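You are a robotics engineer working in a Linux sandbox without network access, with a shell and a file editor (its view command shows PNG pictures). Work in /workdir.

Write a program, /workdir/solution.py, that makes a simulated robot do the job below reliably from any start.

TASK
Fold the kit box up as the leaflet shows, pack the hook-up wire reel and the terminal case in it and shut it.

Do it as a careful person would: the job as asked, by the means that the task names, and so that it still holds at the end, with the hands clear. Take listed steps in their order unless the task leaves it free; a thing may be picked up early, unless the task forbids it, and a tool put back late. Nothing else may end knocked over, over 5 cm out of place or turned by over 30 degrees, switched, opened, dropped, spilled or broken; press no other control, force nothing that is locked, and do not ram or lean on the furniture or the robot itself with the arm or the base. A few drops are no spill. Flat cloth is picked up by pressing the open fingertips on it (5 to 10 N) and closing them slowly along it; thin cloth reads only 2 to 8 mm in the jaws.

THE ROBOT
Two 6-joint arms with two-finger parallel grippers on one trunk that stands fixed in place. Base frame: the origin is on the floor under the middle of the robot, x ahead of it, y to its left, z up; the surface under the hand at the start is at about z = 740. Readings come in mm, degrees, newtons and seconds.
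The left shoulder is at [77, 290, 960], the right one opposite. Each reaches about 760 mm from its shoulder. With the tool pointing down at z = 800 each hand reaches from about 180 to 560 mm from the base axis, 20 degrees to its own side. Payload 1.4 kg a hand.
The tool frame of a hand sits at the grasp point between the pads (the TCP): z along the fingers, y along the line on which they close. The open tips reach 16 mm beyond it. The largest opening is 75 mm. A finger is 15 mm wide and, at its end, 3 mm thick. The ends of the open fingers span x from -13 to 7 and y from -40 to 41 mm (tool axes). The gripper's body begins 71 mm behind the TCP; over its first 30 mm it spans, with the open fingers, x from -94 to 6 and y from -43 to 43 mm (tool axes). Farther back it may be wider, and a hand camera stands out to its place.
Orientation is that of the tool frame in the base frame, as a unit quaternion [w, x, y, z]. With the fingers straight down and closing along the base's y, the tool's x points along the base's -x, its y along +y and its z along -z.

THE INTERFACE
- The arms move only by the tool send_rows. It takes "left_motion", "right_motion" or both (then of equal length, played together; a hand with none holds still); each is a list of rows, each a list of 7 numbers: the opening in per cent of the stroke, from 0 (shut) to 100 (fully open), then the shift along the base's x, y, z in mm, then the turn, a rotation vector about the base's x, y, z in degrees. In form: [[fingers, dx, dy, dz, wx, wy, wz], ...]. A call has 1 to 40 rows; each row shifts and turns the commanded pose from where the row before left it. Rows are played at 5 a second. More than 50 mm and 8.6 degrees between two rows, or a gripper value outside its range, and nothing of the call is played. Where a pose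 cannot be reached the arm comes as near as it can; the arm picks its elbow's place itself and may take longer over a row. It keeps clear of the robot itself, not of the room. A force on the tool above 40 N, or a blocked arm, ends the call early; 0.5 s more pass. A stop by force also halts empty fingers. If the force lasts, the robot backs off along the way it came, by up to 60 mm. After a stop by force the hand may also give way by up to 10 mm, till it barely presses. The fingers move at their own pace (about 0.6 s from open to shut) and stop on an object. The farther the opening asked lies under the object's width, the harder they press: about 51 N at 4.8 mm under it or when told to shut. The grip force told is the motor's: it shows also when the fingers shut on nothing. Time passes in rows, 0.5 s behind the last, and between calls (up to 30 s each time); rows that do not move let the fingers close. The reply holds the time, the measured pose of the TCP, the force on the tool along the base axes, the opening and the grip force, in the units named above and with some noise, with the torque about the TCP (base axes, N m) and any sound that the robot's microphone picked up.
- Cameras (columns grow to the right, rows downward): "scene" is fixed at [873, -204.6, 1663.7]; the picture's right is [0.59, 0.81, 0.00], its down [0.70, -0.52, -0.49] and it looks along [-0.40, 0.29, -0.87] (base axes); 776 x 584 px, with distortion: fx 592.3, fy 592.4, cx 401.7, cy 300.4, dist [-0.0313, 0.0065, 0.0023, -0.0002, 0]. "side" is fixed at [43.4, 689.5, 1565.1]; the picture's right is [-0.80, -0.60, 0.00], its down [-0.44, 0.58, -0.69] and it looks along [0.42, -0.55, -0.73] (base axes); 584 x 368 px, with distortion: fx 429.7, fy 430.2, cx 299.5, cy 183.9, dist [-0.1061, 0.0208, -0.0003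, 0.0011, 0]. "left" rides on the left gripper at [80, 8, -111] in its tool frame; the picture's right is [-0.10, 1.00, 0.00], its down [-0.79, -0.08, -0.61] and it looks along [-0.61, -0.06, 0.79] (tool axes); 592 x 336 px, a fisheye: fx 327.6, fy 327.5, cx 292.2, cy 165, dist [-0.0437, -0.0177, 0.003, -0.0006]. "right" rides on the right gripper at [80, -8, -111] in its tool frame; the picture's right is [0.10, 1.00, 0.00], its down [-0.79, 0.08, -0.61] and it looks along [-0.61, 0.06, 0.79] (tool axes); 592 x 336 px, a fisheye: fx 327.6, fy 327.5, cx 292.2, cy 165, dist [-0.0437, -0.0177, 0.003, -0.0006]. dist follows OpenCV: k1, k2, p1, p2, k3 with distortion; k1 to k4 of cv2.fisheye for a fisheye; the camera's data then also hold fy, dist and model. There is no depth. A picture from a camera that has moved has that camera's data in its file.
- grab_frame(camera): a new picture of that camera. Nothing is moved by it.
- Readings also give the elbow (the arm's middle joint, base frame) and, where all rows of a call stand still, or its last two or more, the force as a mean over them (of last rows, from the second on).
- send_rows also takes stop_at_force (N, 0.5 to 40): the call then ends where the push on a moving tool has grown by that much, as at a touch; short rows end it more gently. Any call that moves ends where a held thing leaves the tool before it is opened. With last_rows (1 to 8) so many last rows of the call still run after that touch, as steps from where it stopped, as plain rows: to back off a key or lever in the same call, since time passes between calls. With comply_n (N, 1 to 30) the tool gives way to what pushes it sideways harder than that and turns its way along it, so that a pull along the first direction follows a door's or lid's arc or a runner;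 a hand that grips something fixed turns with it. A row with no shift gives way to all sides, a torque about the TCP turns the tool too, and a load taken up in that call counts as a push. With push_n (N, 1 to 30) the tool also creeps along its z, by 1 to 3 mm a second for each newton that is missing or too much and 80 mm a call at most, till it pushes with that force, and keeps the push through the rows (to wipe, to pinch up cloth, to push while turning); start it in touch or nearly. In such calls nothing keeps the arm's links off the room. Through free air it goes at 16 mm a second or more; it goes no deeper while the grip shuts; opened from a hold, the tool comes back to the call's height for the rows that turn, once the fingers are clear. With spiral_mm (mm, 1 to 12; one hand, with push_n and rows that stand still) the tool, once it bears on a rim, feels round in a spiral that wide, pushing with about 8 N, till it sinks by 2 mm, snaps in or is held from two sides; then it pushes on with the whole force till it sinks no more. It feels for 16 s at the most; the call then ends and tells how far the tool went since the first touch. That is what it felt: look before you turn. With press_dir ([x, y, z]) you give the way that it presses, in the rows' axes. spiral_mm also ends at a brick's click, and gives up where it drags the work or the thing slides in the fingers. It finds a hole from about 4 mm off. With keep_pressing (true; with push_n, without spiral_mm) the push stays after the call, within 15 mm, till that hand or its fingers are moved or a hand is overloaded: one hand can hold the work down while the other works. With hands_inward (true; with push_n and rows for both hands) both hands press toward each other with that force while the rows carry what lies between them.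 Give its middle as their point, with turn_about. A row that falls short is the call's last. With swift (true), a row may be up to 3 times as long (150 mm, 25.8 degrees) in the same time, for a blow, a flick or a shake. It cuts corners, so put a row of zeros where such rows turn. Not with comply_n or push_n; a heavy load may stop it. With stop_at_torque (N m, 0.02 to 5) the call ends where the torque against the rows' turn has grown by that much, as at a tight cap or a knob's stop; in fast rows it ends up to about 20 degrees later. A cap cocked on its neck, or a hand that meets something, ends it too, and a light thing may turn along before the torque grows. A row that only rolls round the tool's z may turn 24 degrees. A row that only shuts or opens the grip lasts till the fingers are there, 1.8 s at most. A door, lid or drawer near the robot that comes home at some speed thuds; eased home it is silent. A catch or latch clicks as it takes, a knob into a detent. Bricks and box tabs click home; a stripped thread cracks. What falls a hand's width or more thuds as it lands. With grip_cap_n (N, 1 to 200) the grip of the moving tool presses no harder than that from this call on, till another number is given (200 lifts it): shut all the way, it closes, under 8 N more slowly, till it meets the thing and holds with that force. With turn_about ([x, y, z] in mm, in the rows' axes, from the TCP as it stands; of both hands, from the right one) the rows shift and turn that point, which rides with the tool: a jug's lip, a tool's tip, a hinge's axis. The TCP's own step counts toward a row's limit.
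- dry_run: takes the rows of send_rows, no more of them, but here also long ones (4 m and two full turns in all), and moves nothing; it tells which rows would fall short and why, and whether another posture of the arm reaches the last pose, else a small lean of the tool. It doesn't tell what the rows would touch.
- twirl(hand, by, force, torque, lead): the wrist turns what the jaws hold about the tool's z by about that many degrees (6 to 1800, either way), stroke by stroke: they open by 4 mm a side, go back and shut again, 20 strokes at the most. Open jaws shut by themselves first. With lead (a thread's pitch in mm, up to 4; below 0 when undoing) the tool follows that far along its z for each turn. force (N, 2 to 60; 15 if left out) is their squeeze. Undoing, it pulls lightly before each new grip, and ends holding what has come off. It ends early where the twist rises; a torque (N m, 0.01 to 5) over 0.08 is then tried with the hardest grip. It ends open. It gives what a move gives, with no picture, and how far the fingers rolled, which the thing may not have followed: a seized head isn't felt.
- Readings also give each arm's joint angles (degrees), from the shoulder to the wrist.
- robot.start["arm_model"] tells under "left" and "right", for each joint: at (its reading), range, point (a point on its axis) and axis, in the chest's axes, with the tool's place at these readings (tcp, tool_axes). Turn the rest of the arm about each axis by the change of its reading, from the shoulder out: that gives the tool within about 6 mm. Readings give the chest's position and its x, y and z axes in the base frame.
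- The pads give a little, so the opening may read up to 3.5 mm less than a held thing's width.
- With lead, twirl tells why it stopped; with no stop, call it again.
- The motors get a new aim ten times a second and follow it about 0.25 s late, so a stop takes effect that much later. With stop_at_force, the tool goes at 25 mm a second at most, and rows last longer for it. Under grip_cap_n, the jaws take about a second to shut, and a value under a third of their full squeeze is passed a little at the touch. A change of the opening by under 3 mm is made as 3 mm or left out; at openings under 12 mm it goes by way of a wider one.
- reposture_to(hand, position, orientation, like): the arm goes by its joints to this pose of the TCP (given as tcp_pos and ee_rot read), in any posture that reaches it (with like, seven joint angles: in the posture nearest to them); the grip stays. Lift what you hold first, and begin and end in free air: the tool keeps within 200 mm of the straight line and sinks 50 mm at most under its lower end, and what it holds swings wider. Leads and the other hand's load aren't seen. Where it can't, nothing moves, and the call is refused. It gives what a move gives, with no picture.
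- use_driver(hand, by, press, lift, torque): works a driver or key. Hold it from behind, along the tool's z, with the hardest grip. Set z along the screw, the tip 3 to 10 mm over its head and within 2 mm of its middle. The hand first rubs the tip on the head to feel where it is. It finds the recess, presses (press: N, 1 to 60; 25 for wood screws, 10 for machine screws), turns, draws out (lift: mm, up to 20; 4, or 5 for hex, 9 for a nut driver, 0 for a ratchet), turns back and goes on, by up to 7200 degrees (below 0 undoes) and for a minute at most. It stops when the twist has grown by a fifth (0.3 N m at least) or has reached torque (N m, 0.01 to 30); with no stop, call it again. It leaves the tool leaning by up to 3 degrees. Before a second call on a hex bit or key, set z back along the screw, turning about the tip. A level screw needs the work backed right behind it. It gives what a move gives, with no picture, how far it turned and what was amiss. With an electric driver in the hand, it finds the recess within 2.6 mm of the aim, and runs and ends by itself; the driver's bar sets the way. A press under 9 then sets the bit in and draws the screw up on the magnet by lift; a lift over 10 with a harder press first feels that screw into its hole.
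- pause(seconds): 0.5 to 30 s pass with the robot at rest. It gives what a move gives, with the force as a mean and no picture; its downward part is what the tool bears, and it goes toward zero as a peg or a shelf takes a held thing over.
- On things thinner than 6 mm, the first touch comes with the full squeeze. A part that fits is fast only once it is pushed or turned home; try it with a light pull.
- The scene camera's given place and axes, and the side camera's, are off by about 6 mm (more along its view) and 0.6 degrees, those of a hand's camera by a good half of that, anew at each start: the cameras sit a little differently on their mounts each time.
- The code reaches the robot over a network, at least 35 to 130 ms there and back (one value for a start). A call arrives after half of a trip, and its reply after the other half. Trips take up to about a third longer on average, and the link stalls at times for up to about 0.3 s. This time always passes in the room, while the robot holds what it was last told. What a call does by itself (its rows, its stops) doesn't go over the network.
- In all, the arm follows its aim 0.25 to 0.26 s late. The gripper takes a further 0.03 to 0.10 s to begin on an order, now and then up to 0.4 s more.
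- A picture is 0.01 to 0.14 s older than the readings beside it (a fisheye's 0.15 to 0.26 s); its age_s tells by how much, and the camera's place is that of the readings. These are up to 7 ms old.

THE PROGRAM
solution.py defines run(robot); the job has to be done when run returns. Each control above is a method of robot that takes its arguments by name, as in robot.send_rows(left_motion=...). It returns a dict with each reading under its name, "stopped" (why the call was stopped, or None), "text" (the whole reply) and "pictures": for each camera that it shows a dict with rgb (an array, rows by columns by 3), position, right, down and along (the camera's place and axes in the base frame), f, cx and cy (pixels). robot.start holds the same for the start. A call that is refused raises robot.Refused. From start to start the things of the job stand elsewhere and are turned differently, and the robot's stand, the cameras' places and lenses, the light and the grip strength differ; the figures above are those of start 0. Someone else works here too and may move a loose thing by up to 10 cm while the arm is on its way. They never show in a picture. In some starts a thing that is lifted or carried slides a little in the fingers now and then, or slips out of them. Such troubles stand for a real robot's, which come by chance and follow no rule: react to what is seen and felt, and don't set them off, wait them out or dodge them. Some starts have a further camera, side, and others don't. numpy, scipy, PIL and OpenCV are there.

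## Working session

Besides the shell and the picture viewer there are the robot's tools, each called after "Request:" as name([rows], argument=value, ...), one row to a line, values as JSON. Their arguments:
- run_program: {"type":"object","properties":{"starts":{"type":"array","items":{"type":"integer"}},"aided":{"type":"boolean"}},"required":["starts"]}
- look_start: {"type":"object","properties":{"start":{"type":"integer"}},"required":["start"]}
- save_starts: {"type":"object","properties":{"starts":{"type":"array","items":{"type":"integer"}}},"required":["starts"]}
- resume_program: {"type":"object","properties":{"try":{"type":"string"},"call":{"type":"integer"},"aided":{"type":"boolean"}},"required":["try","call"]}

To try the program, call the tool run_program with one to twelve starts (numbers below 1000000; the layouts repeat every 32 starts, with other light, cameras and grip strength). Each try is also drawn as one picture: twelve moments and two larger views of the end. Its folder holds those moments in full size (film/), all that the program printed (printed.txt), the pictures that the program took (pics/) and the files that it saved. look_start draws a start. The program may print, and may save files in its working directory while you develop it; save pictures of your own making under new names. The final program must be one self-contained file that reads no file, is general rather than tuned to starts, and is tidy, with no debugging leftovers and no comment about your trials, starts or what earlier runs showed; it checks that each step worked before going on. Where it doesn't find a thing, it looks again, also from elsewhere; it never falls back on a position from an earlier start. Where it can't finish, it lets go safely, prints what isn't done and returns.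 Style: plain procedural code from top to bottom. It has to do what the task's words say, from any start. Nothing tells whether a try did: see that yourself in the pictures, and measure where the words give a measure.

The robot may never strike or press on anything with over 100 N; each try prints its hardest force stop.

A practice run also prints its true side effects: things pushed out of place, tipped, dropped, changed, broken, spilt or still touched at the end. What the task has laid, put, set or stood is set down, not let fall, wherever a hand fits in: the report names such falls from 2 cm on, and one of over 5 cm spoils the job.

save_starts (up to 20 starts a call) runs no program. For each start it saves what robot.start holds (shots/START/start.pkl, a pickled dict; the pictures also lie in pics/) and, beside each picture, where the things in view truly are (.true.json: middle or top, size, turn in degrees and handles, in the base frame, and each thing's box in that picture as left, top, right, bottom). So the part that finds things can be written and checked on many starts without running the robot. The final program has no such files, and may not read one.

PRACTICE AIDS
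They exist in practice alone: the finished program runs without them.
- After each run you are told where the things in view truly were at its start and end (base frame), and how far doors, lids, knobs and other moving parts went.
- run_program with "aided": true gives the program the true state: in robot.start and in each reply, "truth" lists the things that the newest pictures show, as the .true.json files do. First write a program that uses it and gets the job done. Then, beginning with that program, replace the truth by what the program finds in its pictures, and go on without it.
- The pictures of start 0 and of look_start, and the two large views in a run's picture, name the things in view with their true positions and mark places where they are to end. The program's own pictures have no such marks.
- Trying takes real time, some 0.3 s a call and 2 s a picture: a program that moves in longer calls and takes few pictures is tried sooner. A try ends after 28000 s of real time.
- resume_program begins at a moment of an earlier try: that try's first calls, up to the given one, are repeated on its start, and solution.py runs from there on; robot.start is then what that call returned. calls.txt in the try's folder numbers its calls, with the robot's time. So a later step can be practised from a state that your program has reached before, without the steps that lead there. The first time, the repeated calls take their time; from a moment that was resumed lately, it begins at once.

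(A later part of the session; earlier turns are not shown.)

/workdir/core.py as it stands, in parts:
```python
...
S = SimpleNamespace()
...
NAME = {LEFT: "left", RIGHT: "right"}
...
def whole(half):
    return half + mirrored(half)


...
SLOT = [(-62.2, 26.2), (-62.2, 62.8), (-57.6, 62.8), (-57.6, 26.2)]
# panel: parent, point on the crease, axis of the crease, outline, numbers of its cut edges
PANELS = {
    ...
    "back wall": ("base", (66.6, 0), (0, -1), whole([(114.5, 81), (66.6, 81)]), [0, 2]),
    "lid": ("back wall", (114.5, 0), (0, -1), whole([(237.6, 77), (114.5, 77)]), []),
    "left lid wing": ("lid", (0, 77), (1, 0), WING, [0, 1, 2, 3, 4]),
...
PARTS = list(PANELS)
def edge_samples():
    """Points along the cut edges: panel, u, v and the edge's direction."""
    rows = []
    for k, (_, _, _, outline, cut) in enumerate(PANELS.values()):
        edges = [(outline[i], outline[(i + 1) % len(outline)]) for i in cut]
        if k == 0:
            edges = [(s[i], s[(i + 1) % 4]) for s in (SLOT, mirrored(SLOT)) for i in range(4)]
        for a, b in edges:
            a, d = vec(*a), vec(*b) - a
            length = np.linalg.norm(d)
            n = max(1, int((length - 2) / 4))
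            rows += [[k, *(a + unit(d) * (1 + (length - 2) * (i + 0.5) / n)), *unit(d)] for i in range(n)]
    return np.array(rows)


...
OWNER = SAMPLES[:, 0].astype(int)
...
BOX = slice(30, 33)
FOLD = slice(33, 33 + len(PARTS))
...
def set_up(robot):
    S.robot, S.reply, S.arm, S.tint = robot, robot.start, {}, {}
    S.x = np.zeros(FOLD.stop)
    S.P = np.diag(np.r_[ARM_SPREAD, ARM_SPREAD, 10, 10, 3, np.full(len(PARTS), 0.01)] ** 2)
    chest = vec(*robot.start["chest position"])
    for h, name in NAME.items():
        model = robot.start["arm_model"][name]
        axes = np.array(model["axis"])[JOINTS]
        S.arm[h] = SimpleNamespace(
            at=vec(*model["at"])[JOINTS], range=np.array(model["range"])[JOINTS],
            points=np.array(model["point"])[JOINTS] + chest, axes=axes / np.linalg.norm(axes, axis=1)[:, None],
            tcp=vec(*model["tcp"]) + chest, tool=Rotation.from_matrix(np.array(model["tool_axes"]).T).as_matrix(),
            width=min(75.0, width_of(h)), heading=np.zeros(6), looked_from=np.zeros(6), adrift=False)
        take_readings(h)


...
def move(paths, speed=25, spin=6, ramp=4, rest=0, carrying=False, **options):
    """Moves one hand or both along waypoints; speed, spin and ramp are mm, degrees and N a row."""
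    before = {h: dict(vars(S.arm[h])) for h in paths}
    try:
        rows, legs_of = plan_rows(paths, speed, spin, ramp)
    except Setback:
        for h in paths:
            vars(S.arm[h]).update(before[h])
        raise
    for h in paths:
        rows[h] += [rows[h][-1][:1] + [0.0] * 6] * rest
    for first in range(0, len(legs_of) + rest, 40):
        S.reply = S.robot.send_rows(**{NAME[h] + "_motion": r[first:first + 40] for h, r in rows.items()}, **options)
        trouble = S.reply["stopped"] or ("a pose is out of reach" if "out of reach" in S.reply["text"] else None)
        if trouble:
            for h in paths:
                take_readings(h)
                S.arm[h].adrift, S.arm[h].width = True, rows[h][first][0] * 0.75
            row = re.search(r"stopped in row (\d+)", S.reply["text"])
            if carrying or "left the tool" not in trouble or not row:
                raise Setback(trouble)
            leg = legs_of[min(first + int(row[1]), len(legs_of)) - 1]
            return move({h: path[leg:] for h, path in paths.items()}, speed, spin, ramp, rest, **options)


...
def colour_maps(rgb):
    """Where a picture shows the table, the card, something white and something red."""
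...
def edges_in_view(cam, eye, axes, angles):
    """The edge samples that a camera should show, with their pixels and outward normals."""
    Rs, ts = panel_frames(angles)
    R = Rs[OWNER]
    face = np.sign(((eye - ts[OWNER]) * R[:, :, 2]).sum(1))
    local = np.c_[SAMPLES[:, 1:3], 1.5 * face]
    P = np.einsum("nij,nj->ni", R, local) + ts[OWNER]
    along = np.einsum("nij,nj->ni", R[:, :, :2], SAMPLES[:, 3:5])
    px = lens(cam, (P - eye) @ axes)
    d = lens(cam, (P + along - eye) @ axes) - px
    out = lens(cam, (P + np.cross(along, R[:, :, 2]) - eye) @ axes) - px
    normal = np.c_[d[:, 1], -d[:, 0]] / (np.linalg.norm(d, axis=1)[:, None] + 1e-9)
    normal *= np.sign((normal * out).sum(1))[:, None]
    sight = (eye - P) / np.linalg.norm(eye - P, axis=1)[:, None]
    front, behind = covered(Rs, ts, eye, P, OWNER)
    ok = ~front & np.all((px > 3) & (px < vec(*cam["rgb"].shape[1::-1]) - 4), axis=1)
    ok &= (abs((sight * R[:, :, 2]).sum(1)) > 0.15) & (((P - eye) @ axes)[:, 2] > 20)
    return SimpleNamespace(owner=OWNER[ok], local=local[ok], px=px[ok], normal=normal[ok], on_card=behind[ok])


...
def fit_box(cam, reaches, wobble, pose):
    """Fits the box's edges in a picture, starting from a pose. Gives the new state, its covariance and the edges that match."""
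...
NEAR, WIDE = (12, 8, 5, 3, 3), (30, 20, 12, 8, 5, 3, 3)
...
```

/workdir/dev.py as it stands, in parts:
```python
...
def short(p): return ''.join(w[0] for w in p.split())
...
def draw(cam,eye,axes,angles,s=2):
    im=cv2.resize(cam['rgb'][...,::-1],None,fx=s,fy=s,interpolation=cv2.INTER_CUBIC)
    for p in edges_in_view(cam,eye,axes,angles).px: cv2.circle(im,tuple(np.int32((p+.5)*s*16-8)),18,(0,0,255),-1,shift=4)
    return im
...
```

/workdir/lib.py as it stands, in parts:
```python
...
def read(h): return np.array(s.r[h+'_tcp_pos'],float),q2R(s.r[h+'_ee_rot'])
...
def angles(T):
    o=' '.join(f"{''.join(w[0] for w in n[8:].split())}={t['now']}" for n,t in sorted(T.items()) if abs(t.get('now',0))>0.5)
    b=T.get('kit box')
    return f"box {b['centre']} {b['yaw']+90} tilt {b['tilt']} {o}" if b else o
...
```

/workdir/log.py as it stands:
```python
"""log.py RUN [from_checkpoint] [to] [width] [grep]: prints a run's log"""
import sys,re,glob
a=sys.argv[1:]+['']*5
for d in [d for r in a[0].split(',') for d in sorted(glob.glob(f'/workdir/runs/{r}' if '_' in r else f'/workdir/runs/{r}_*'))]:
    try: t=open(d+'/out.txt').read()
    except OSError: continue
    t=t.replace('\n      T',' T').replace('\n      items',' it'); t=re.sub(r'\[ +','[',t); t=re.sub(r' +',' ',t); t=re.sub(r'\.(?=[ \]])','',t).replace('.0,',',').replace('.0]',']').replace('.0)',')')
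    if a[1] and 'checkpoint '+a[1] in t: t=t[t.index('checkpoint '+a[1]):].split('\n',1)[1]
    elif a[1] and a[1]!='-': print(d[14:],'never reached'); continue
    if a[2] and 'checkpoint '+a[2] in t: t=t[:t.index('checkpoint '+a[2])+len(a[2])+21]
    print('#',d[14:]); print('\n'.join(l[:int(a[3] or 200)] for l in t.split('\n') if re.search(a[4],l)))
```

```bash
cd /workdir; python3 log.py 054_start0,054_start1 centre_blank "" 260 'look|checkpoint|heard' | sed -E 's/ box \[[^]]*\]//' | cut -c1-220
```

```text
# 054_start0
[73] look l 226/323 off0.00 err [5.8 1.7 -0 ] 
[82] look l 236/334 off0.03 err [5.5 1.8 -0.1] ls=9~1/9.3
[87] look l 187/318 off0.00 err [4.9 1.9 -0.1] ls=28~0/27.9
[97] look l 329/402 off0.00 err [6.2 1.9 -0.2] ls=87~0/83.9 lfe=-4~1/-3.7 lbe=-4~1/-3.6
[103] look r 169/316 off0.00 err [4.9 1.3 -0.2] ls=87~0/83.9 lfe=-4~1/-3.6
[112] look r 171/318 off0.00 err [4.8 1.3 -0.1] ls=87~0/83.9 rs=12~1/12.0 lfe=-4~1/-3.6
[117] look r 127/320 off0.00 err [4.5 1.2 -0 ] ls=87~0/83.9 rs=29~0/29.3 lfe=-4~1/-3.6
[127] look r 268/401 off0.00 err [6 1.3 -0 ] ls=87~0/83.8 rs=86~0/84.6 lfe=-4~1/-3.6 rfe=-8~1/-7.5 rbe=-7~1/-7.4
== checkpoint fold_sides call 128 t=213.4 cpu=25
[141] look r 259/398 off0.00 err [6.1 0.9 -0.1] ls=87~0/83.8 rs=87~0/84.9 lfe=-4~1/-3.6 rbe=86~1/86.9
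[155] look l 295/396 off0.00 err [6 2.4 0 ] ls=87~0/84.1 rs=87~0/84.9 lbe=86~1/86.0 rbe=85~0/86.8
== checkpoint back_ears call 156 t=286.4 cpu=26
[159] look r 131/250 off0.00 err [5.7 0.9 -0.1] ls=87~0/84.1 rs=86~0/84.9 lbe=85~0/86.0 rbe=85~0/86.8
[164] look r 132/227 off0.00 err [7.8 1.7 -0.6] ls=86~0/84.1 rs=86~0/85.0 lbe=85~0/85.9 rbe=85~0/86.8
== checkpoint shift_out call 164 t=300.2 cpu=26
[177] look r 263/395 off0.00 err [7.1 -0.6 0.1] ls=86~0/84.0 rs=87~0/85.2 rfe=89~0/88.4 lbe=85~0/85.9 rbe=85~0/86.8
[191] look l 290/393 off0.00 err [6.5 2.2 -0.6] ls=87~0/84.4 rs=87~0/85.2 lfe=88~0/88.2 lbe=85~0/85.9 rbe=85~0/86.8
== checkpoint front_ears call 192 t=374.8 cpu=27
[195] look r 76/211 off0.00 err [5.8 1.6 -0.5] ls=87~0/84.4 rs=87~0/85.2 lbe=85~0/85.9 rbe=85~0/86.8
[204] look r 173/297 off0.00 err [10 3 -0.3] ls=86~0/84.3 rs=87~0/85.3 lfe=89~0/87.3 rfe=89~0/87.5 lbe=85~0/85.9 rbe=85~0/86.8 fw=14~3/19.8
== checkpoint tip_tray call 204 t=395.8 cpu=28
[226] !! ['heard: click, click']
[231] look l 113/156 off0.00 err [9.4 -2.6 -0.2] ls=89~1/88.8 rs=88~1/88.8 lfe=90~3/89.6 rfe=90~3/89.6 fw=90~3/89.5 wt=77~3/80.8 iw=103~3/98.2
== checkpoint roll_front call 231 t=439.8 cpu=29
== checkpoint click_front call 235 t=446.3 cpu=29
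[238] look l 108/236 off0.00 err [10 -1.7 -0.1] ls=89~1/89.6 rs=88~1/89.6 lfe=90~3/89.6 rfe=90~3/89.6 fw=90~1/89.4 wt=90~1/92.5 iw=90~1/86.6
[253] look l 81/258 off0.00 err [10.4 -4.8 -0.3] ls=88~1/91.3 rs=88~1/89.5 lfe=90~3/89.6 rfe=89~2/89.6 rbe=85~0/89.2 fw=90~1/? wt=90~1/92.5 iw=90~1/86.7 bw=86~2/84.9 l=1~2/5.0 rlw=-0~0/-3.5 lf=0~0/-1.1
== checkpoint raise_back call 253 t=478.0 cpu=29
== checkpoint fold_wings call 286 t=553.8 cpu=31
[300] look l 91/224 off0.01 err [5.8 2.3 0.8] ls=89~1/91.1 rs=88~0/89.4 lfe=89~2/89.6 rfe=89~1/89.6 lbe=85~0/87.6 fw=90~1/89.4 wt=90~1/92.4 iw=90~1/86.8 bw=50~4/? l=54~3/45.2 llw=103~5/75.9 rlw=101~3/79.7 lf=63~6/25.7
[301] look r 87/254 off0.01 err [7.4 0.2 0.4] ls=88~1/91.1 rs=88~0/89.4 lfe=88~2/89.6 rfe=88~1/89.6 lbe=85~0/87.6 fw=90~1/89.4 wt=90~1/92.4 iw=90~1/86.8 bw=47~3/? l=56~3/45.2 llw=101~4/75.9 rlw=100~2/79.7 lf=63~6/25.7
== checkpoint fold_flap call 301 t=588.8 cpu=32
[304] look r 56/183 off0.00 err [8 0.2 0.4] rs=88~0/89.4 lfe=87~1/89.6 rfe=88~1/89.6 lbe=85~0/87.6 rbe=85~0/86.9 fw=90~1/89.4 wt=90~1/92.4 iw=90~1/86.8 bw=46~1/42.5 l=56~2/45.2 llw=101~2/? rlw=99~1/79.7 lf=63~6/25.7
[309] look r 49/207 off0.01 err [7 -0.3 -0.3] rs=88~0/89.4 lfe=87~1/89.6 rfe=88~1/89.6 lbe=85~0/87.1 rbe=85~0/86.5 fw=90~1/89.4 wt=90~1/92.3 iw=90~1/86.8 bw=46~1/35.5 l=57~2/43.3 llw=101~2/? rlw=98~1/76.1 lf=63~6/25.7
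== checkpoint shift_last call 309 t=602.3 cpu=32 it [([293, -277, 749], -43, 0), ([295, 230, 749], 22, 0)]
== checkpoint pack_reel call 324 t=622.4 cpu=33 it [([398, -47, 752], -11, 0), ([295, 230, 749], 22, 0)]
== checkpoint pack_case call 339 t=646.0 cpu=34
[352] look l 0/165 off0.40 err [37.6 -109.8 -22.1] ls=88~0/91.1 rs=88~0/89.4 lfe=87~1/89.6 rfe=88~1/89.6 lbe=85~0/87.4 rbe=85~0/86.5 fw=90~1/89.4 wt=90~1/92.3 iw=90~1/86.8 bw=86~3/40.1 l=64~5/42.9 llw=101~2/? rlw=98~1/77
[353] look r 8/75 off0.48 err [78.9 -88.6 4.5] ls=88~0/91.1 rs=88~0/89.4 lfe=87~1/89.6 rfe=88~1/89.6 lbe=85~0/87.4 rbe=85~0/86.5 fw=90~1/89.4 wt=90~1/92.3 iw=90~1/86.8 bw=87~3/40.1 l=64~4/42.9 llw=101~2/? rlw=98~1/77.2 l
== checkpoint lower_lid call 353 t=663.4 cpu=35
# 054_start1
[98] look l 228/324 off0.00 err [7 4.1 0.7] 
[107] look l 238/334 off0.00 err [6.8 4.4 0.6] ls=8~1/7.6
[112] look l 189/318 off0.00 err [6.5 4.4 0.5] ls=29~0/29.3
[122] look l 333/401 off0.00 err [7.4 4.7 0.1] ls=87~0/84.2 lfe=-6~1/-5.9 lbe=-6~1/-5.8
[128] look r 131/298 off0.00 err [7 2.7 0.3] ls=87~0/84.2 lfe=-6~1/-5.9
[137] look r 142/323 off0.00 err [6.9 2.6 0.4] ls=87~0/84.2 rs=11~1/11.1 lfe=-7~1/-5.8
[142] look r 140/324 off0.00 err [6.8 2.9 0.5] ls=87~0/84.2 rs=28~0/28.9 lfe=-7~1/-5.8
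[152] look r 270/401 off0.00 err [7.9 2.7 0.5] ls=87~0/84.2 rs=86~0/84.7 lfe=-7~1/-5.8 rfe=-8~1/-7.3 rbe=-7~1/-7.3
== checkpoint fold_sides call 153 t=248.9 cpu=27
[166] look r 262/398 off0.00 err [9.3 2 0.4] ls=87~0/84.1 rs=86~0/85.0 lfe=-7~1/-5.8 rbe=87~1/87.5
[180] look l 318/396 off0.00 err [8.6 3.4 0.9] ls=87~0/84.5 rs=86~0/84.9 lbe=83~1/83.9 rbe=86~0/87.5
== checkpoint back_ears call 181 t=321.9 cpu=28
[184] look r 84/251 off0.00 err [8.5 2.9 0.8] ls=87~0/84.5 rs=86~0/84.9 rbe=86~0/87.5
[189] look r 124/227 off0.00 err [9.5 3.4 0.1] ls=87~0/84.4 rs=86~0/85.0 rbe=86~0/87.5
== checkpoint shift_out call 189 t=336.7 cpu=28
[202] look r 266/393 off0.00 err [10.1 1 1.3] ls=87~0/84.4 rfe=89~0/89.2 lbe=83~0/83.8 rbe=86~0/87.5
[216] look l 303/394 off0.00 err [8.8 3.6 0.7] ls=87~0/84.8 lfe=86~0/85.0 lbe=83~0/83.8 rbe=86~0/87.5
== checkpoint front_ears call 217 t=411.6 cpu=29
[220] look r 114/224 off0.00 err [8.4 2.8 0.7] ls=87~0/84.8 lbe=83~0/83.8 rbe=86~0/87.5
[229] look r 149/293 off0.00 err [7.8 3.8 0.1] ls=87~0/84.6 lfe=86~0/84.1 lbe=83~0/83.7 rbe=86~0/87.4 fw=22~2/19.8
== checkpoint tip_tray call 229 t=432.8 cpu=30
[251] !! ['heard: click, click']
[256] look l 108/149 off0.00 err [12 -2.1 0.1] ls=89~1/88.7 rs=88~1/88.7 lfe=90~3/89.6 rfe=90~3/89.6 rbe=86~0/87.0 fw=90~3/89.5 wt=77~3/80.4 iw=103~3/98.6
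== checkpoint roll_front call 256 t=476.4 cpu=31
== checkpoint click_front call 260 t=483.6 cpu=31
[263] look l 9/230 off0.05 err [37.9 -6.3 0.1] ls=89~1/89.8 rs=88~1/89.8 lfe=90~3/89.6 rfe=90~3/89.6 fw=90~1/89.4 wt=90~1/93.7 iw=90~1/85.4
```

```bash
cd /workdir; python3 log.py 054_start0,054_start1 tip_tray raise_back 250 | grep -v look | cut -c1-230
```

```text
# 054_start0
[209] (88, 8, 8, 2.7, 26) l: tip[-77.8 22.6 78.9] lag[-0.9 0.6 -2.4] F[-4.3 2.1 0.5] w26.0 T bw=0.1 fw=90.6 iw=7.6 lfe=90.6 rbe=85.7 rfe=90.4 wt=10.0 box=(443, -15, 741, -1, 0)
[211] (90, 35, 12, 4.2) l: tip[-71.2 22 66.9] lag[-1.9 -0 -3.2] F[-5.1 0.7 3.7] w51.8 T iw=13.5 lfe=99.2 rbe=85.0 rfe=101.3 rs=84.9 wt=38.7
[213] (90, 75, 12, 4.2) l: tip[-63.2 21 49.4] lag[-6.5 -1 0.4] F[-3.6 0.8 7.2] w52.1 T iw=28.6 rfe=100.0 wt=62.9
[215] (90, 92, 14, 4.5) l: tip[-64.3 22 34.2] lag[-8.2 0 -4.6] F[0.4 -0.5 3.8] w52.1 T fw=89.7 iw=52.9 lfe=92.7 ls=87.6 rfe=92.7 rs=87.6 wt=74.3
[217] (90, 93, 50, 4.5, 40) l: tip[-68 22.6 22.3] lag[-7.6 0.6 -4.2] F[1.1 -0.3 3.4] w39.7 T fw=88.6 iw=58.5 lfe=89.7 ls=90.0 rfe=89.7 rs=90.0 wt=96.5
[221] deep l: tip[-58.9 26.6 12.2] lag[-8.4 4.6 -1.8] F[-0.5 0.8 3.5] w34.7 T iw=52.7 box=(440, -15, 741, 0, 0)
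[224] squeezed l: tip[-61.3 23.2 12 ] lag[1.7 1.2 -2 ] F[1.3 -0.6 -0.2] w9.0 T fw=89.8 iw=106.9 ls=88.5 rs=88.5 wt=73.3 box=(450, -19, 742, -1, 0)
[226] !! ['heard: click, click']
[226] down T iw=99.5 wt=81.0 box=(449, -19, 742, -1, 0)
== checkpoint roll_front call 231 t=439.8 cpu=29
[233] pressed T iw=87.9 ls=89.4 rs=89.4 wt=92.0 box=(450, -19, 742, -1, 0)
== checkpoint click_front call 235 t=446.3 cpu=29
[241] lifted l: tip[-30.3 84.8 69.4] lag[-2.3 3.3 -2.6] F[0.9 -0.3 -1 ] w2.2 T bw=-0.7 iw=86.6 box=(363, -12, 787, 0, 1)
[244] under l: tip[-30.6 85.1 69.4] lag[-2.6 3.6 -2.6] F[2 -1.6 -0.1] w2.2 r: tip[207.1 -91.2 46.4] lag[-1.9 1.1 -1.3] F[-2.5 -0.1 -0.1] w45.0 T box=(362, -11, 786, 0, 1)
[248] up l: tip[-28.3 80.8 22.2] lag[-0.3 -0.7 -1.8] F[0.8 0.4 13.2] w2.2 r: tip[29 -100.9 117.9] lag[-7.2 1.8 -1.5] F[2.6 0.5 0.2] w45.0 T bw=90.5 lbe=90.0 ls=90.3 l=9.1 rbe=90.0 rlw=4.3 box=(365, -15, 742, -1, 1)
[250] pinched l: tip[-28.7 80.8 22.1] lag[-0.7 -0.7 -1.9] F[0.8 -0.3 13.3] w2.2 r: tip[60.1 -102.2 127 ] lag[-3.6 -0.2 -5.8] F[0.4 0.7 -0.1] w2.2 T bw=87.0 ls=91.3 l=4.1 lf=-1.1 rlw=-2.0 box=(362, -16, 744, -2, 2)
== checkpoint raise_back call 253 
# 054_start1
[234] (88, 8, 8, 2.7, 26) l: tip[-74.9 18.6 84 ] lag[2.1 -3.4 2.7] F[-2.5 0.6 0.6] w26.2 T bw=0.1 fw=90.5 iw=5.6 lfe=90.5 ls=83.5 rfe=90.2 wt=6.9 box=(441, -76, 741, -1, 0)
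[236] (90, 35, 12, 4.2) l: tip[-68.4 17.9 75 ] lag[0.9 -4.1 4.8] F[-2.8 0.8 3.1] w52.1 T iw=13.3 lfe=95.1 rfe=98.1 wt=28.7
[238] (90, 75, 12, 4.2) l: tip[-54.7 16.7 49.8] lag[2 -5.3 0.8] F[-0.4 0.2 4.2] w52.5 T lfe=97.8 ls=87.0 rs=87.0 wt=76.8
[240] (90, 92, 14, 4.5) l: tip[-57.4 18.1 39.3] lag[-1.3 -3.9 0.5] F[-0.7 -0.8 5.1] w52.5 T fw=87.4 iw=15.5 lfe=90.1 ls=90.1 rfe=90.1 rs=90.1 wt=97.7
[242] (90, 93, 50, 4.5, 40) l: tip[-62.2 17.3 30.2] lag[-1.8 -4.7 3.7] F[1.2 1.2 4.1] w40.2 T fw=88.4 iw=47.2
[246] deep l: tip[-53.8 19.3 15.2] lag[-3.3 -2.7 1.2] F[-1.6 -0.3 3.1] w34.3 T iw=50.7 wt=96.6 box=(438, -75, 741, -1, 0)
[249] squeezed l: tip[-60.9 18.4 16 ] lag[2.1 -3.6 2 ] F[1.2 -0.9 -0.7] w8.8 T bw=-1.2 fw=89.8 iw=107.0 ls=88.5 rs=88.5 wt=73.2 box=(444, -76, 743, -1, 1)
[251] !! ['heard: click, click']
[251] down T iw=100.0 wt=80.5 box=(443, -75, 742, -1, 1)
== checkpoint roll_front call 256 t=476.4 cpu=31
[258] pressed T iw=85.6 ls=89.8 rs=89.8 wt=93.5 box=(440, -75, 743, -1, 1)
== checkpoint click_front call 260 t=483.6 cpu=31
[266] lifted l: tip[-0.8 52.3 111.4] lag[27.2 -29.2 39.4] F[0.7 -1.3 0.6] w0.0 T bw=-0.0 lbe=82.8 rbe=86.4 box=(417, -71, 742, -1, 0)
[269] under l: tip[-1.2 52.3 111.4] lag[26.8 -29.2 39.4] F[1.7 -0.9 0.1] w0.0 r: tip[208.1 -92.7 45.4] lag[-0.9 -0.4 -2.3] F[-2.1 -0.3 0.6] w44.8 T 
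[273] up l: tip[-27.7 76.9 37.5] lag[0.3 -4.6 13.5] F[0.2 -0.2 -0.2] w0.0 r: tip[20.3 -103.1 113.9] lag[-15.9 -0.4 -5.5] F[1.6 -0.2 -0.5] w44.8 T 
[275] pinched l: tip[-27.7 77 37.4] lag[0.3 -4.5 13.4] F[0.3 -0.5 0.3] w0.0 r: tip[47.9 -104.7 120.9] lag[-15.8 -2.7 -11.9] F[-2.2 -0.1 -0.5] w0.0 T 
FAILED Setback('the right hand has no hold of the card') ['raise_back:569', 'check_pinch:37']
```

```bash
cd /workdir; cp task.py old/task_059.py; cp core.py old/core_059.py; cat study.py; cat fake.py | head -70
```

```text
"""offline: nominal pipeline at a bench -> reach, gaps, hand clouds"""
import sys,pickle,traceback
import core,task,clear,shots
from core import *
np.set_printoptions(precision=0,suppress=True,linewidth=200)
class Fake:
    start=pickle.load(open('/workdir/shots/0/start.pkl','rb'))
    def send_rows(s,**kw): return s.start
    pause=reposture_to=send_rows
rows0=core.rows_to; G=SimpleNamespace(lines=len(sys.argv)>3)
def where(): return ([0]+[f.lineno for f in traceback.extract_stack() if f.filename.endswith("task.py")])[-1]
def rows(h,*a):
    try: r=rows0(h,*a)
    except Setback:
        G.bad.add((G.step,NAME[h][0],where())); return np.zeros(7)
    q,miss=inverse(h,*S.arm[h].sent,S.arm[h].q); G.cm[h]=q
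    if miss>2: G.bad.add((G.step,NAME[h][0],'cmd',where()))
    G.log.append((G.step+(f":{where()}" if G.lines else ""),h,dict(G.cm),{k:(S.arm[k].q.copy(),S.arm[k].width) for k in NAME},np.r_[S.x[30:]])); return r
rj0=core.read_joints; core.rows_to=rows; core.read_joints=lambda h: S.arm[h].q if hasattr(S.arm[h],"q") else rj0(h)
task.look=task.picture=lambda *a,**k: None; task.find_fingertips=lambda c: True; task.check_held=task.check_pinch=lambda *a: None
task.width_of=lambda h: 6
task.seek_item=lambda name,*a: S.item[name]
def simulate(n,first='survey',last=None):
    T=shots.load(n); set_up(Fake()); b=T['kit box']; S.x[BOX]=*b['centre'][:2],b['yaw']+90
    P=grid((450,760,10),(-380,220,10),(TABLE,TABLE,1)); L=(P-[*STANDS[n][:2],TABLE])@rz(STANDS[n][2]); S.clutter=P[(L[:,0]>0)&(L[:,1]>0)]
    task.find_items=task.map_clutter=None
    S.item={k:vec(*T[k]['centre'][:2],(T[k]['yaw']+90)*(k==task.CASE)) for k in (task.REEL,task.CASE)}
    G.bad=set(); G.log=[]; G.cm={h:S.arm[h].q for h in NAME}; G.step='park'
    move({h:[task.park(h)] for h in NAME}); G.log=[]
    names=[f.__name__ for f in task.STEPS]
    for f in task.STEPS[names.index(first):names.index(last)+1 if last else None]:
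        G.step=f.__name__
        if G.step not in('find_items','map_clutter'): f()
        if G.step=='clear_items': G.aside=list(S.item.values())
    return G
def report(G,every=6):
    out={}
    for step,h,cm,tr,x in G.log[::every]:
        C={k:clear.cloud(k,cm[k],tr[k][1]) for k in NAME}; c=C[h]
        d=np.hypot(np.maximum(c[:,0]-150,0),np.maximum(c[:,2]-850,0))-c[:,3]+20*(c[:,4]>=2)
        m=np.minimum(cm[h]-S.arm[h].range[:,0],S.arm[h].range[:,1]-cm[h])
        P=joint_frames(h,cm[h])[2]; ext=np.linalg.norm(P[3]-P[1])
        new=[clear.gap(C[1],C[-1])[0],round(d.min()),(round(m.min()),NAME[h][0],int(m.argmin())+1),(-round(ext),NAME[h][0])]
        out[step]=[min(a,b) for a,b in zip(out.get(step,new),new)]
    return out
STANDS=pickle.load(open('stands.pkl','rb')); STANDS.update({5:vec(650,265,3),14:vec(755,190,16),24:vec(615,230,16),27:vec(650,150,8),28:vec(500,170,10)})
def stand_gap(P,st):
    L=(P[:,:3]-[*st[:2],TABLE])@rz(st[2]); d,s,z=L.T
    face=-d*cos(30.7)+z*sin(30.7); back=(d-175)*0.995+z*0.1
    return np.hypot(np.maximum(-s,0),np.hypot(np.maximum(np.maximum(face,back),0),np.maximum(z-252,0)))+np.minimum(0,np.maximum(np.maximum(face,back),np.maximum(-s,z-252)))-P[:,3]
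def clouds(G,every=5,hand=LEFT):
    out={}
    for step,h,cm,tr,x in G.log[::every]:
        c=clear.cloud(hand,*tr[hand])[::3,:4]; Rs,ts=panel_frames(x[3:])
        B=np.vstack([np.c_[p[3],np.zeros(len(p[3]))]@Rs[k].T+ts[k] for k,p in enumerate(PANELS.values())])@rz(x[2]).T+[*x[:2],TABLE]
        out.setdefault(step,[]).append(np.r_[c,np.c_[B,np.zeros(len(B))]])
    return {k:np.vstack(v) for k,v in out.items()}
if __name__=='__main__':
    for n in eval(sys.argv[1]):
        G=simulate(n,last=sys.argv[2] if len(sys.argv)>2 else None); o=[]
        R=report(G,7); C=clouds(G); CR=clouds(G,5,RIGHT)
        for k,P in C.items():
            g,pl,lim,ext=R.get(k,(99,99,(99,),(0,))); st=stand_gap(P,STANDS[n]).min()
            bad=[f'gap{g}']*(g<38 and k!='tuck_flap')+[f'plat{pl}']*(pl<45)+[f'lim{lim}']*(lim[0]<12)+[f'ext{ext}']*(ext[0]<-495)+[f'stand{st:.0f}']*int(st<15)
            if k not in('survey','clear_items','pack_reel','pack_case','lower_lid','tuck_flap','finish') and G.aside:
                Q=np.r_[P,CR[k]]
                d=min((np.hypot(np.maximum(np.linalg.norm(Q[:,:2]-p[:2],axis=1)-33,0),np.maximum(Q[:,2]-758,0))-Q[:,3]).min() for p in G.aside)
                bad+=[f'item{d:.0f}']*int(d<15)
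            if bad: o.append(k+':'+','.join(bad))
        print(n,task.bench(345)[1],task.bench(440)[1],sorted(G.bad),*o,flush=True)
"""offline check of reach and clearance: python3 fake.py first_step [last_step]"""
import sys,pickle,traceback,os
import core,task,clear
from core import *
np.set_printoptions(precision=0,suppress=True,linewidth=200)
class Fake:
    start=pickle.load(open('/workdir/shots/0/start.pkl','rb'))
    def send_rows(s,**kw): return s.start
    pause=reposture_to=send_rows
LOG=[]; CM={}
def install(verbose=True,offs=None):
    set_up(Fake()); S.x[BOX]=task.BENCH
    if offs is not None: S.x[:30]=offs
    core.read_joints=task.read_joints=lambda h: S.arm[h].q
    task.look=lambda *a,**k: None; task.find_fingertips=lambda c: True
    for h in NAME: CM[h]=S.arm[h].q
    rows0,move0=core.rows_to,core.move
    def rows(h,*a):
        r=rows0(h,*a); CM[h]=inverse(h,*S.arm[h].sent,S.arm[h].q)[0]; LOG.append((h,dict(CM),{k:(S.arm[k].q.copy(),S.arm[k].width) for k in NAME})); return r
    def move(paths,**kw):
        LOG.clear(); fr=sys._getframe(1); r=move0(paths,**kw); g=(999,); lim=(999,); low=(999,); box=(999,); plat=(999,)
        o,B=box_frame(); Rs,ts=panel_frames(S.x[FOLD])
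        for h,cm,tr in LOG[::-3]+LOG[-2:]:
            C={k:clear.cloud(k,cm[k],tr[k][1]) for k in NAME}; g=min(g,clear.gap(C[1],C[-1]))
            c=C[h]; d=np.hypot(np.maximum(c[:,0]-150,0),np.maximum(c[:,2]-850,0))-c[:,3]+20*(c[:,4]>=2); plat=min(plat,(round(d.min()),clear.PART[int(c[d.argmin(),4])]))
            m=np.minimum(cm[h]-S.arm[h].range[:,0],S.arm[h].range[:,1]-cm[h]); lim=min(lim,(round(m.min()),NAME[h][0],int(m.argmin())+1))
            T=clear.cloud(h,tr[h][0],tr[h][1]); T=T[T[:,4]>0]; z=T[:,2]-T[:,3]-TABLE; low=min(low,(round(z.min()),clear.PART[int(T[z.argmin(),4])]))
            X=(T[:,:3]-o)@B
            for k,H in enumerate(HULLS):
                L=(X-ts[k])@Rs[k]; d=np.hypot(np.maximum((L[:,:2]@H[:,:2].T-H[:,2]).max(1),0),L[:,2])-T[:,3]-1.5
                box=min(box,(round(d.min()),clear.PART[int(T[d.argmin(),4])],PARTS[k]))
        if verbose=='all' or g[0]<45 or lim[0]<15 or low[0]<25 or box[0]<10 or plat[0]<50: print(f'{fr.f_code.co_name}:{fr.f_lineno} gap',g,'lim',lim,'low',low,'box',box,'plat',plat)
        return r
    core.rows_to=rows; task.move=move
STATE={'fold_ears':{'side':84},'raise_front':{'side':84,'ear':72},'raise_back':{'side':90,'front ear':90,'back ear':85,'front wall':90,'wall top':90,'inner wall':90}}
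def preset(d):
    for k,a in d.items():
        for p in PARTS:
            if p==k or (p.endswith(k) and k in('side','ear','front ear','back ear','wing')): expect(p,a,1)
if __name__=='__main__':
    install('all' if os.environ.get('V') else True); preset(STATE.get(sys.argv[1],{}))
    task.move({h:[task.park(h)] for h in NAME})
    exec(os.environ.get('X',''),vars(task))
    for n in sys.argv[1:]: getattr(task,n)()
```

```bash
cd /workdir; python3 - <<'E'
import re
s=open('core.py').read()
s=s.replace('''whole([(237.6, 77), (114.5, 77)]), []),''','''whole([(237.6, 77), (114.5, 77)]), [0, 1, 2, 3]),''')
s=s.replace('''# panel: parent, point on the crease, axis of the crease, outline, numbers of its cut edges''','''# panel: parent, point on the crease, axis of the crease, outline, numbers of the edges that show''')
s=s.replace('''"""Points along the cut edges: panel''','''"""Points along the edges that show: panel''')
s=s.replace('''    ok &= (abs((sight * R[:, :, 2]).sum(1)) > 0.15) & (((P - eye) @ axes)[:, 2] > 20)
''','''    ok &= (abs((sight * R[:, :, 2]).sum(1)) > 0.15) & (((P - eye) @ axes)[:, 2] > 20)
    ok &= (OWNER != PARTS.index("lid")) | (angles[PARTS.index("lid flap")] > 45) & (face < 0)
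''')
s=s.replace('''        trouble = S.reply["stopped"] or''','''        S.clicks += "".join(re.findall("heard:.*", S.reply["text"])).count("click")
        trouble = S.reply["stopped"] or''')
s=s.replace('''    S.robot, S.reply, S.arm, S.tint = robot, robot.start, {}, {}
''','''    S.robot, S.reply, S.arm, S.tint = robot, robot.start, {}, {}
    S.clicks, S.aloft, S.unsure, S.item = 0, 0, [], {}
''')
open('core.py','w').write(s)
E
cat > t2.py <<'E'
import pickle,sys,glob,json
from dev import *
from PIL import Image
def load(run):
    cams,arm=pickle.load(open(f'runs/{run}/cams.pkl','rb')); S.arm=arm
    ck=sorted(glob.glob(f'runs/{run}/ck_*.pkl'))[0]; S.tint=pickle.load(open(ck,'rb'))[1]['tint']
    return cams
def pics(run): return sorted(glob.glob(f'runs/{run}/pics/*.png'))
def restore(run,c):
    cam=dict(c['cam']); name=NAME.get(cam['hand'],'scene')
    for f in pics(run):
        if f.endswith(name+'.png'):
            j=json.load(open(f[:-4]+'.json'))
            if np.allclose(j['position'],cam['position'],atol=0.06) and abs(int(f.split('/')[-1].split('_')[0])-c['n'])<=getattr(S,'tol',1000):
                cam['rgb']=np.array(Image.open(f).convert('RGB')); cam['file']=f
    cam['soft']=cv2.GaussianBlur(cam['rgb'].astype(np.float32),(0,0),0.7)*S.tint[name]; cam.update(colour_maps(cam['soft']))
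    for h in NAME: S.arm[h].slack=c['slack'][h]
    return cam
if __name__=='__main__':
    run=sys.argv[1]; ims=[]
    for c in load(run):
        if c['tag']!='look': continue
        cam=restore(run,c); S.x,S.P=c['x0'].copy(),c['P0'].copy()
        x,P,m,e=fit_box(cam,WIDE,1,S.x[BOX]); k=PARTS.index('lid')
        print(c['n'],cam['file'][-14:],len(m),len(e),'lid',(m==k).sum(),(e==k).sum(),' '.join(f'{short(p)}={x[FOLD][PARTS.index(p)]:.0f}~{np.sqrt(np.diag(P))[FOLD][PARTS.index(p)]:.0f}/{c["ang"].get(p)}' for p in PARTS[10:]),x[BOX])
        ims.append(draw(cam,*cam['fitted'],x[FOLD],1))
    cv2.imwrite('v.png',np.vstack([np.hstack(ims[i:i+2]) for i in range(0,len(ims)-1,2)]))
E
ls runs/058_start18/pics | head -5; python3 t2.py 058_start18
```

```text
352_scene.json
352_scene.png
358_scene.json
358_scene.png
360_scene.json
322 s/369_left.png 98 174 lid 0 0 bw=44~2/39.7 l=42~3/46.1 llw=102~1/100.7 rlw=103~2/103.6 lf=66~8/66.7 [404.2  -6.   -2.5]
323 /370_right.png 48 189 lid 0 0 bw=42~1/39.7 l=44~1/46.1 llw=102~1/100.7 rlw=104~1/103.6 lf=66~8/66.7 [405.4  -5.7  -2.9]
366 s/413_left.png 49 83 lid 0 0 bw=88~2/90.4 l=69~2/67.8 llw=102~1/100.7 rlw=104~1/103.4 lf=66~1/66.6 [404.6  -4.7  -7.1]
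367 /414_right.png 27 57 lid 0 0 bw=88~2/90.4 l=69~2/67.8 llw=102~1/100.7 rlw=104~1/103.4 lf=66~1/66.6 [406.1  -5.7  -7.3]
385 s/432_left.png 98 132 lid 79 79 bw=97~2/None l=87~3/94.9 llw=90~4/100.7 rlw=90~4/103.2 lf=90~8/84.8 [407.6  -1.  -11. ]
386 /433_right.png 99 127 lid 79 79 bw=94~3/87.6 l=87~3/94.9 llw=89~3/100.7 rlw=89~4/103.2 lf=90~8/84.8 [408.   -4.  -11.5]
```

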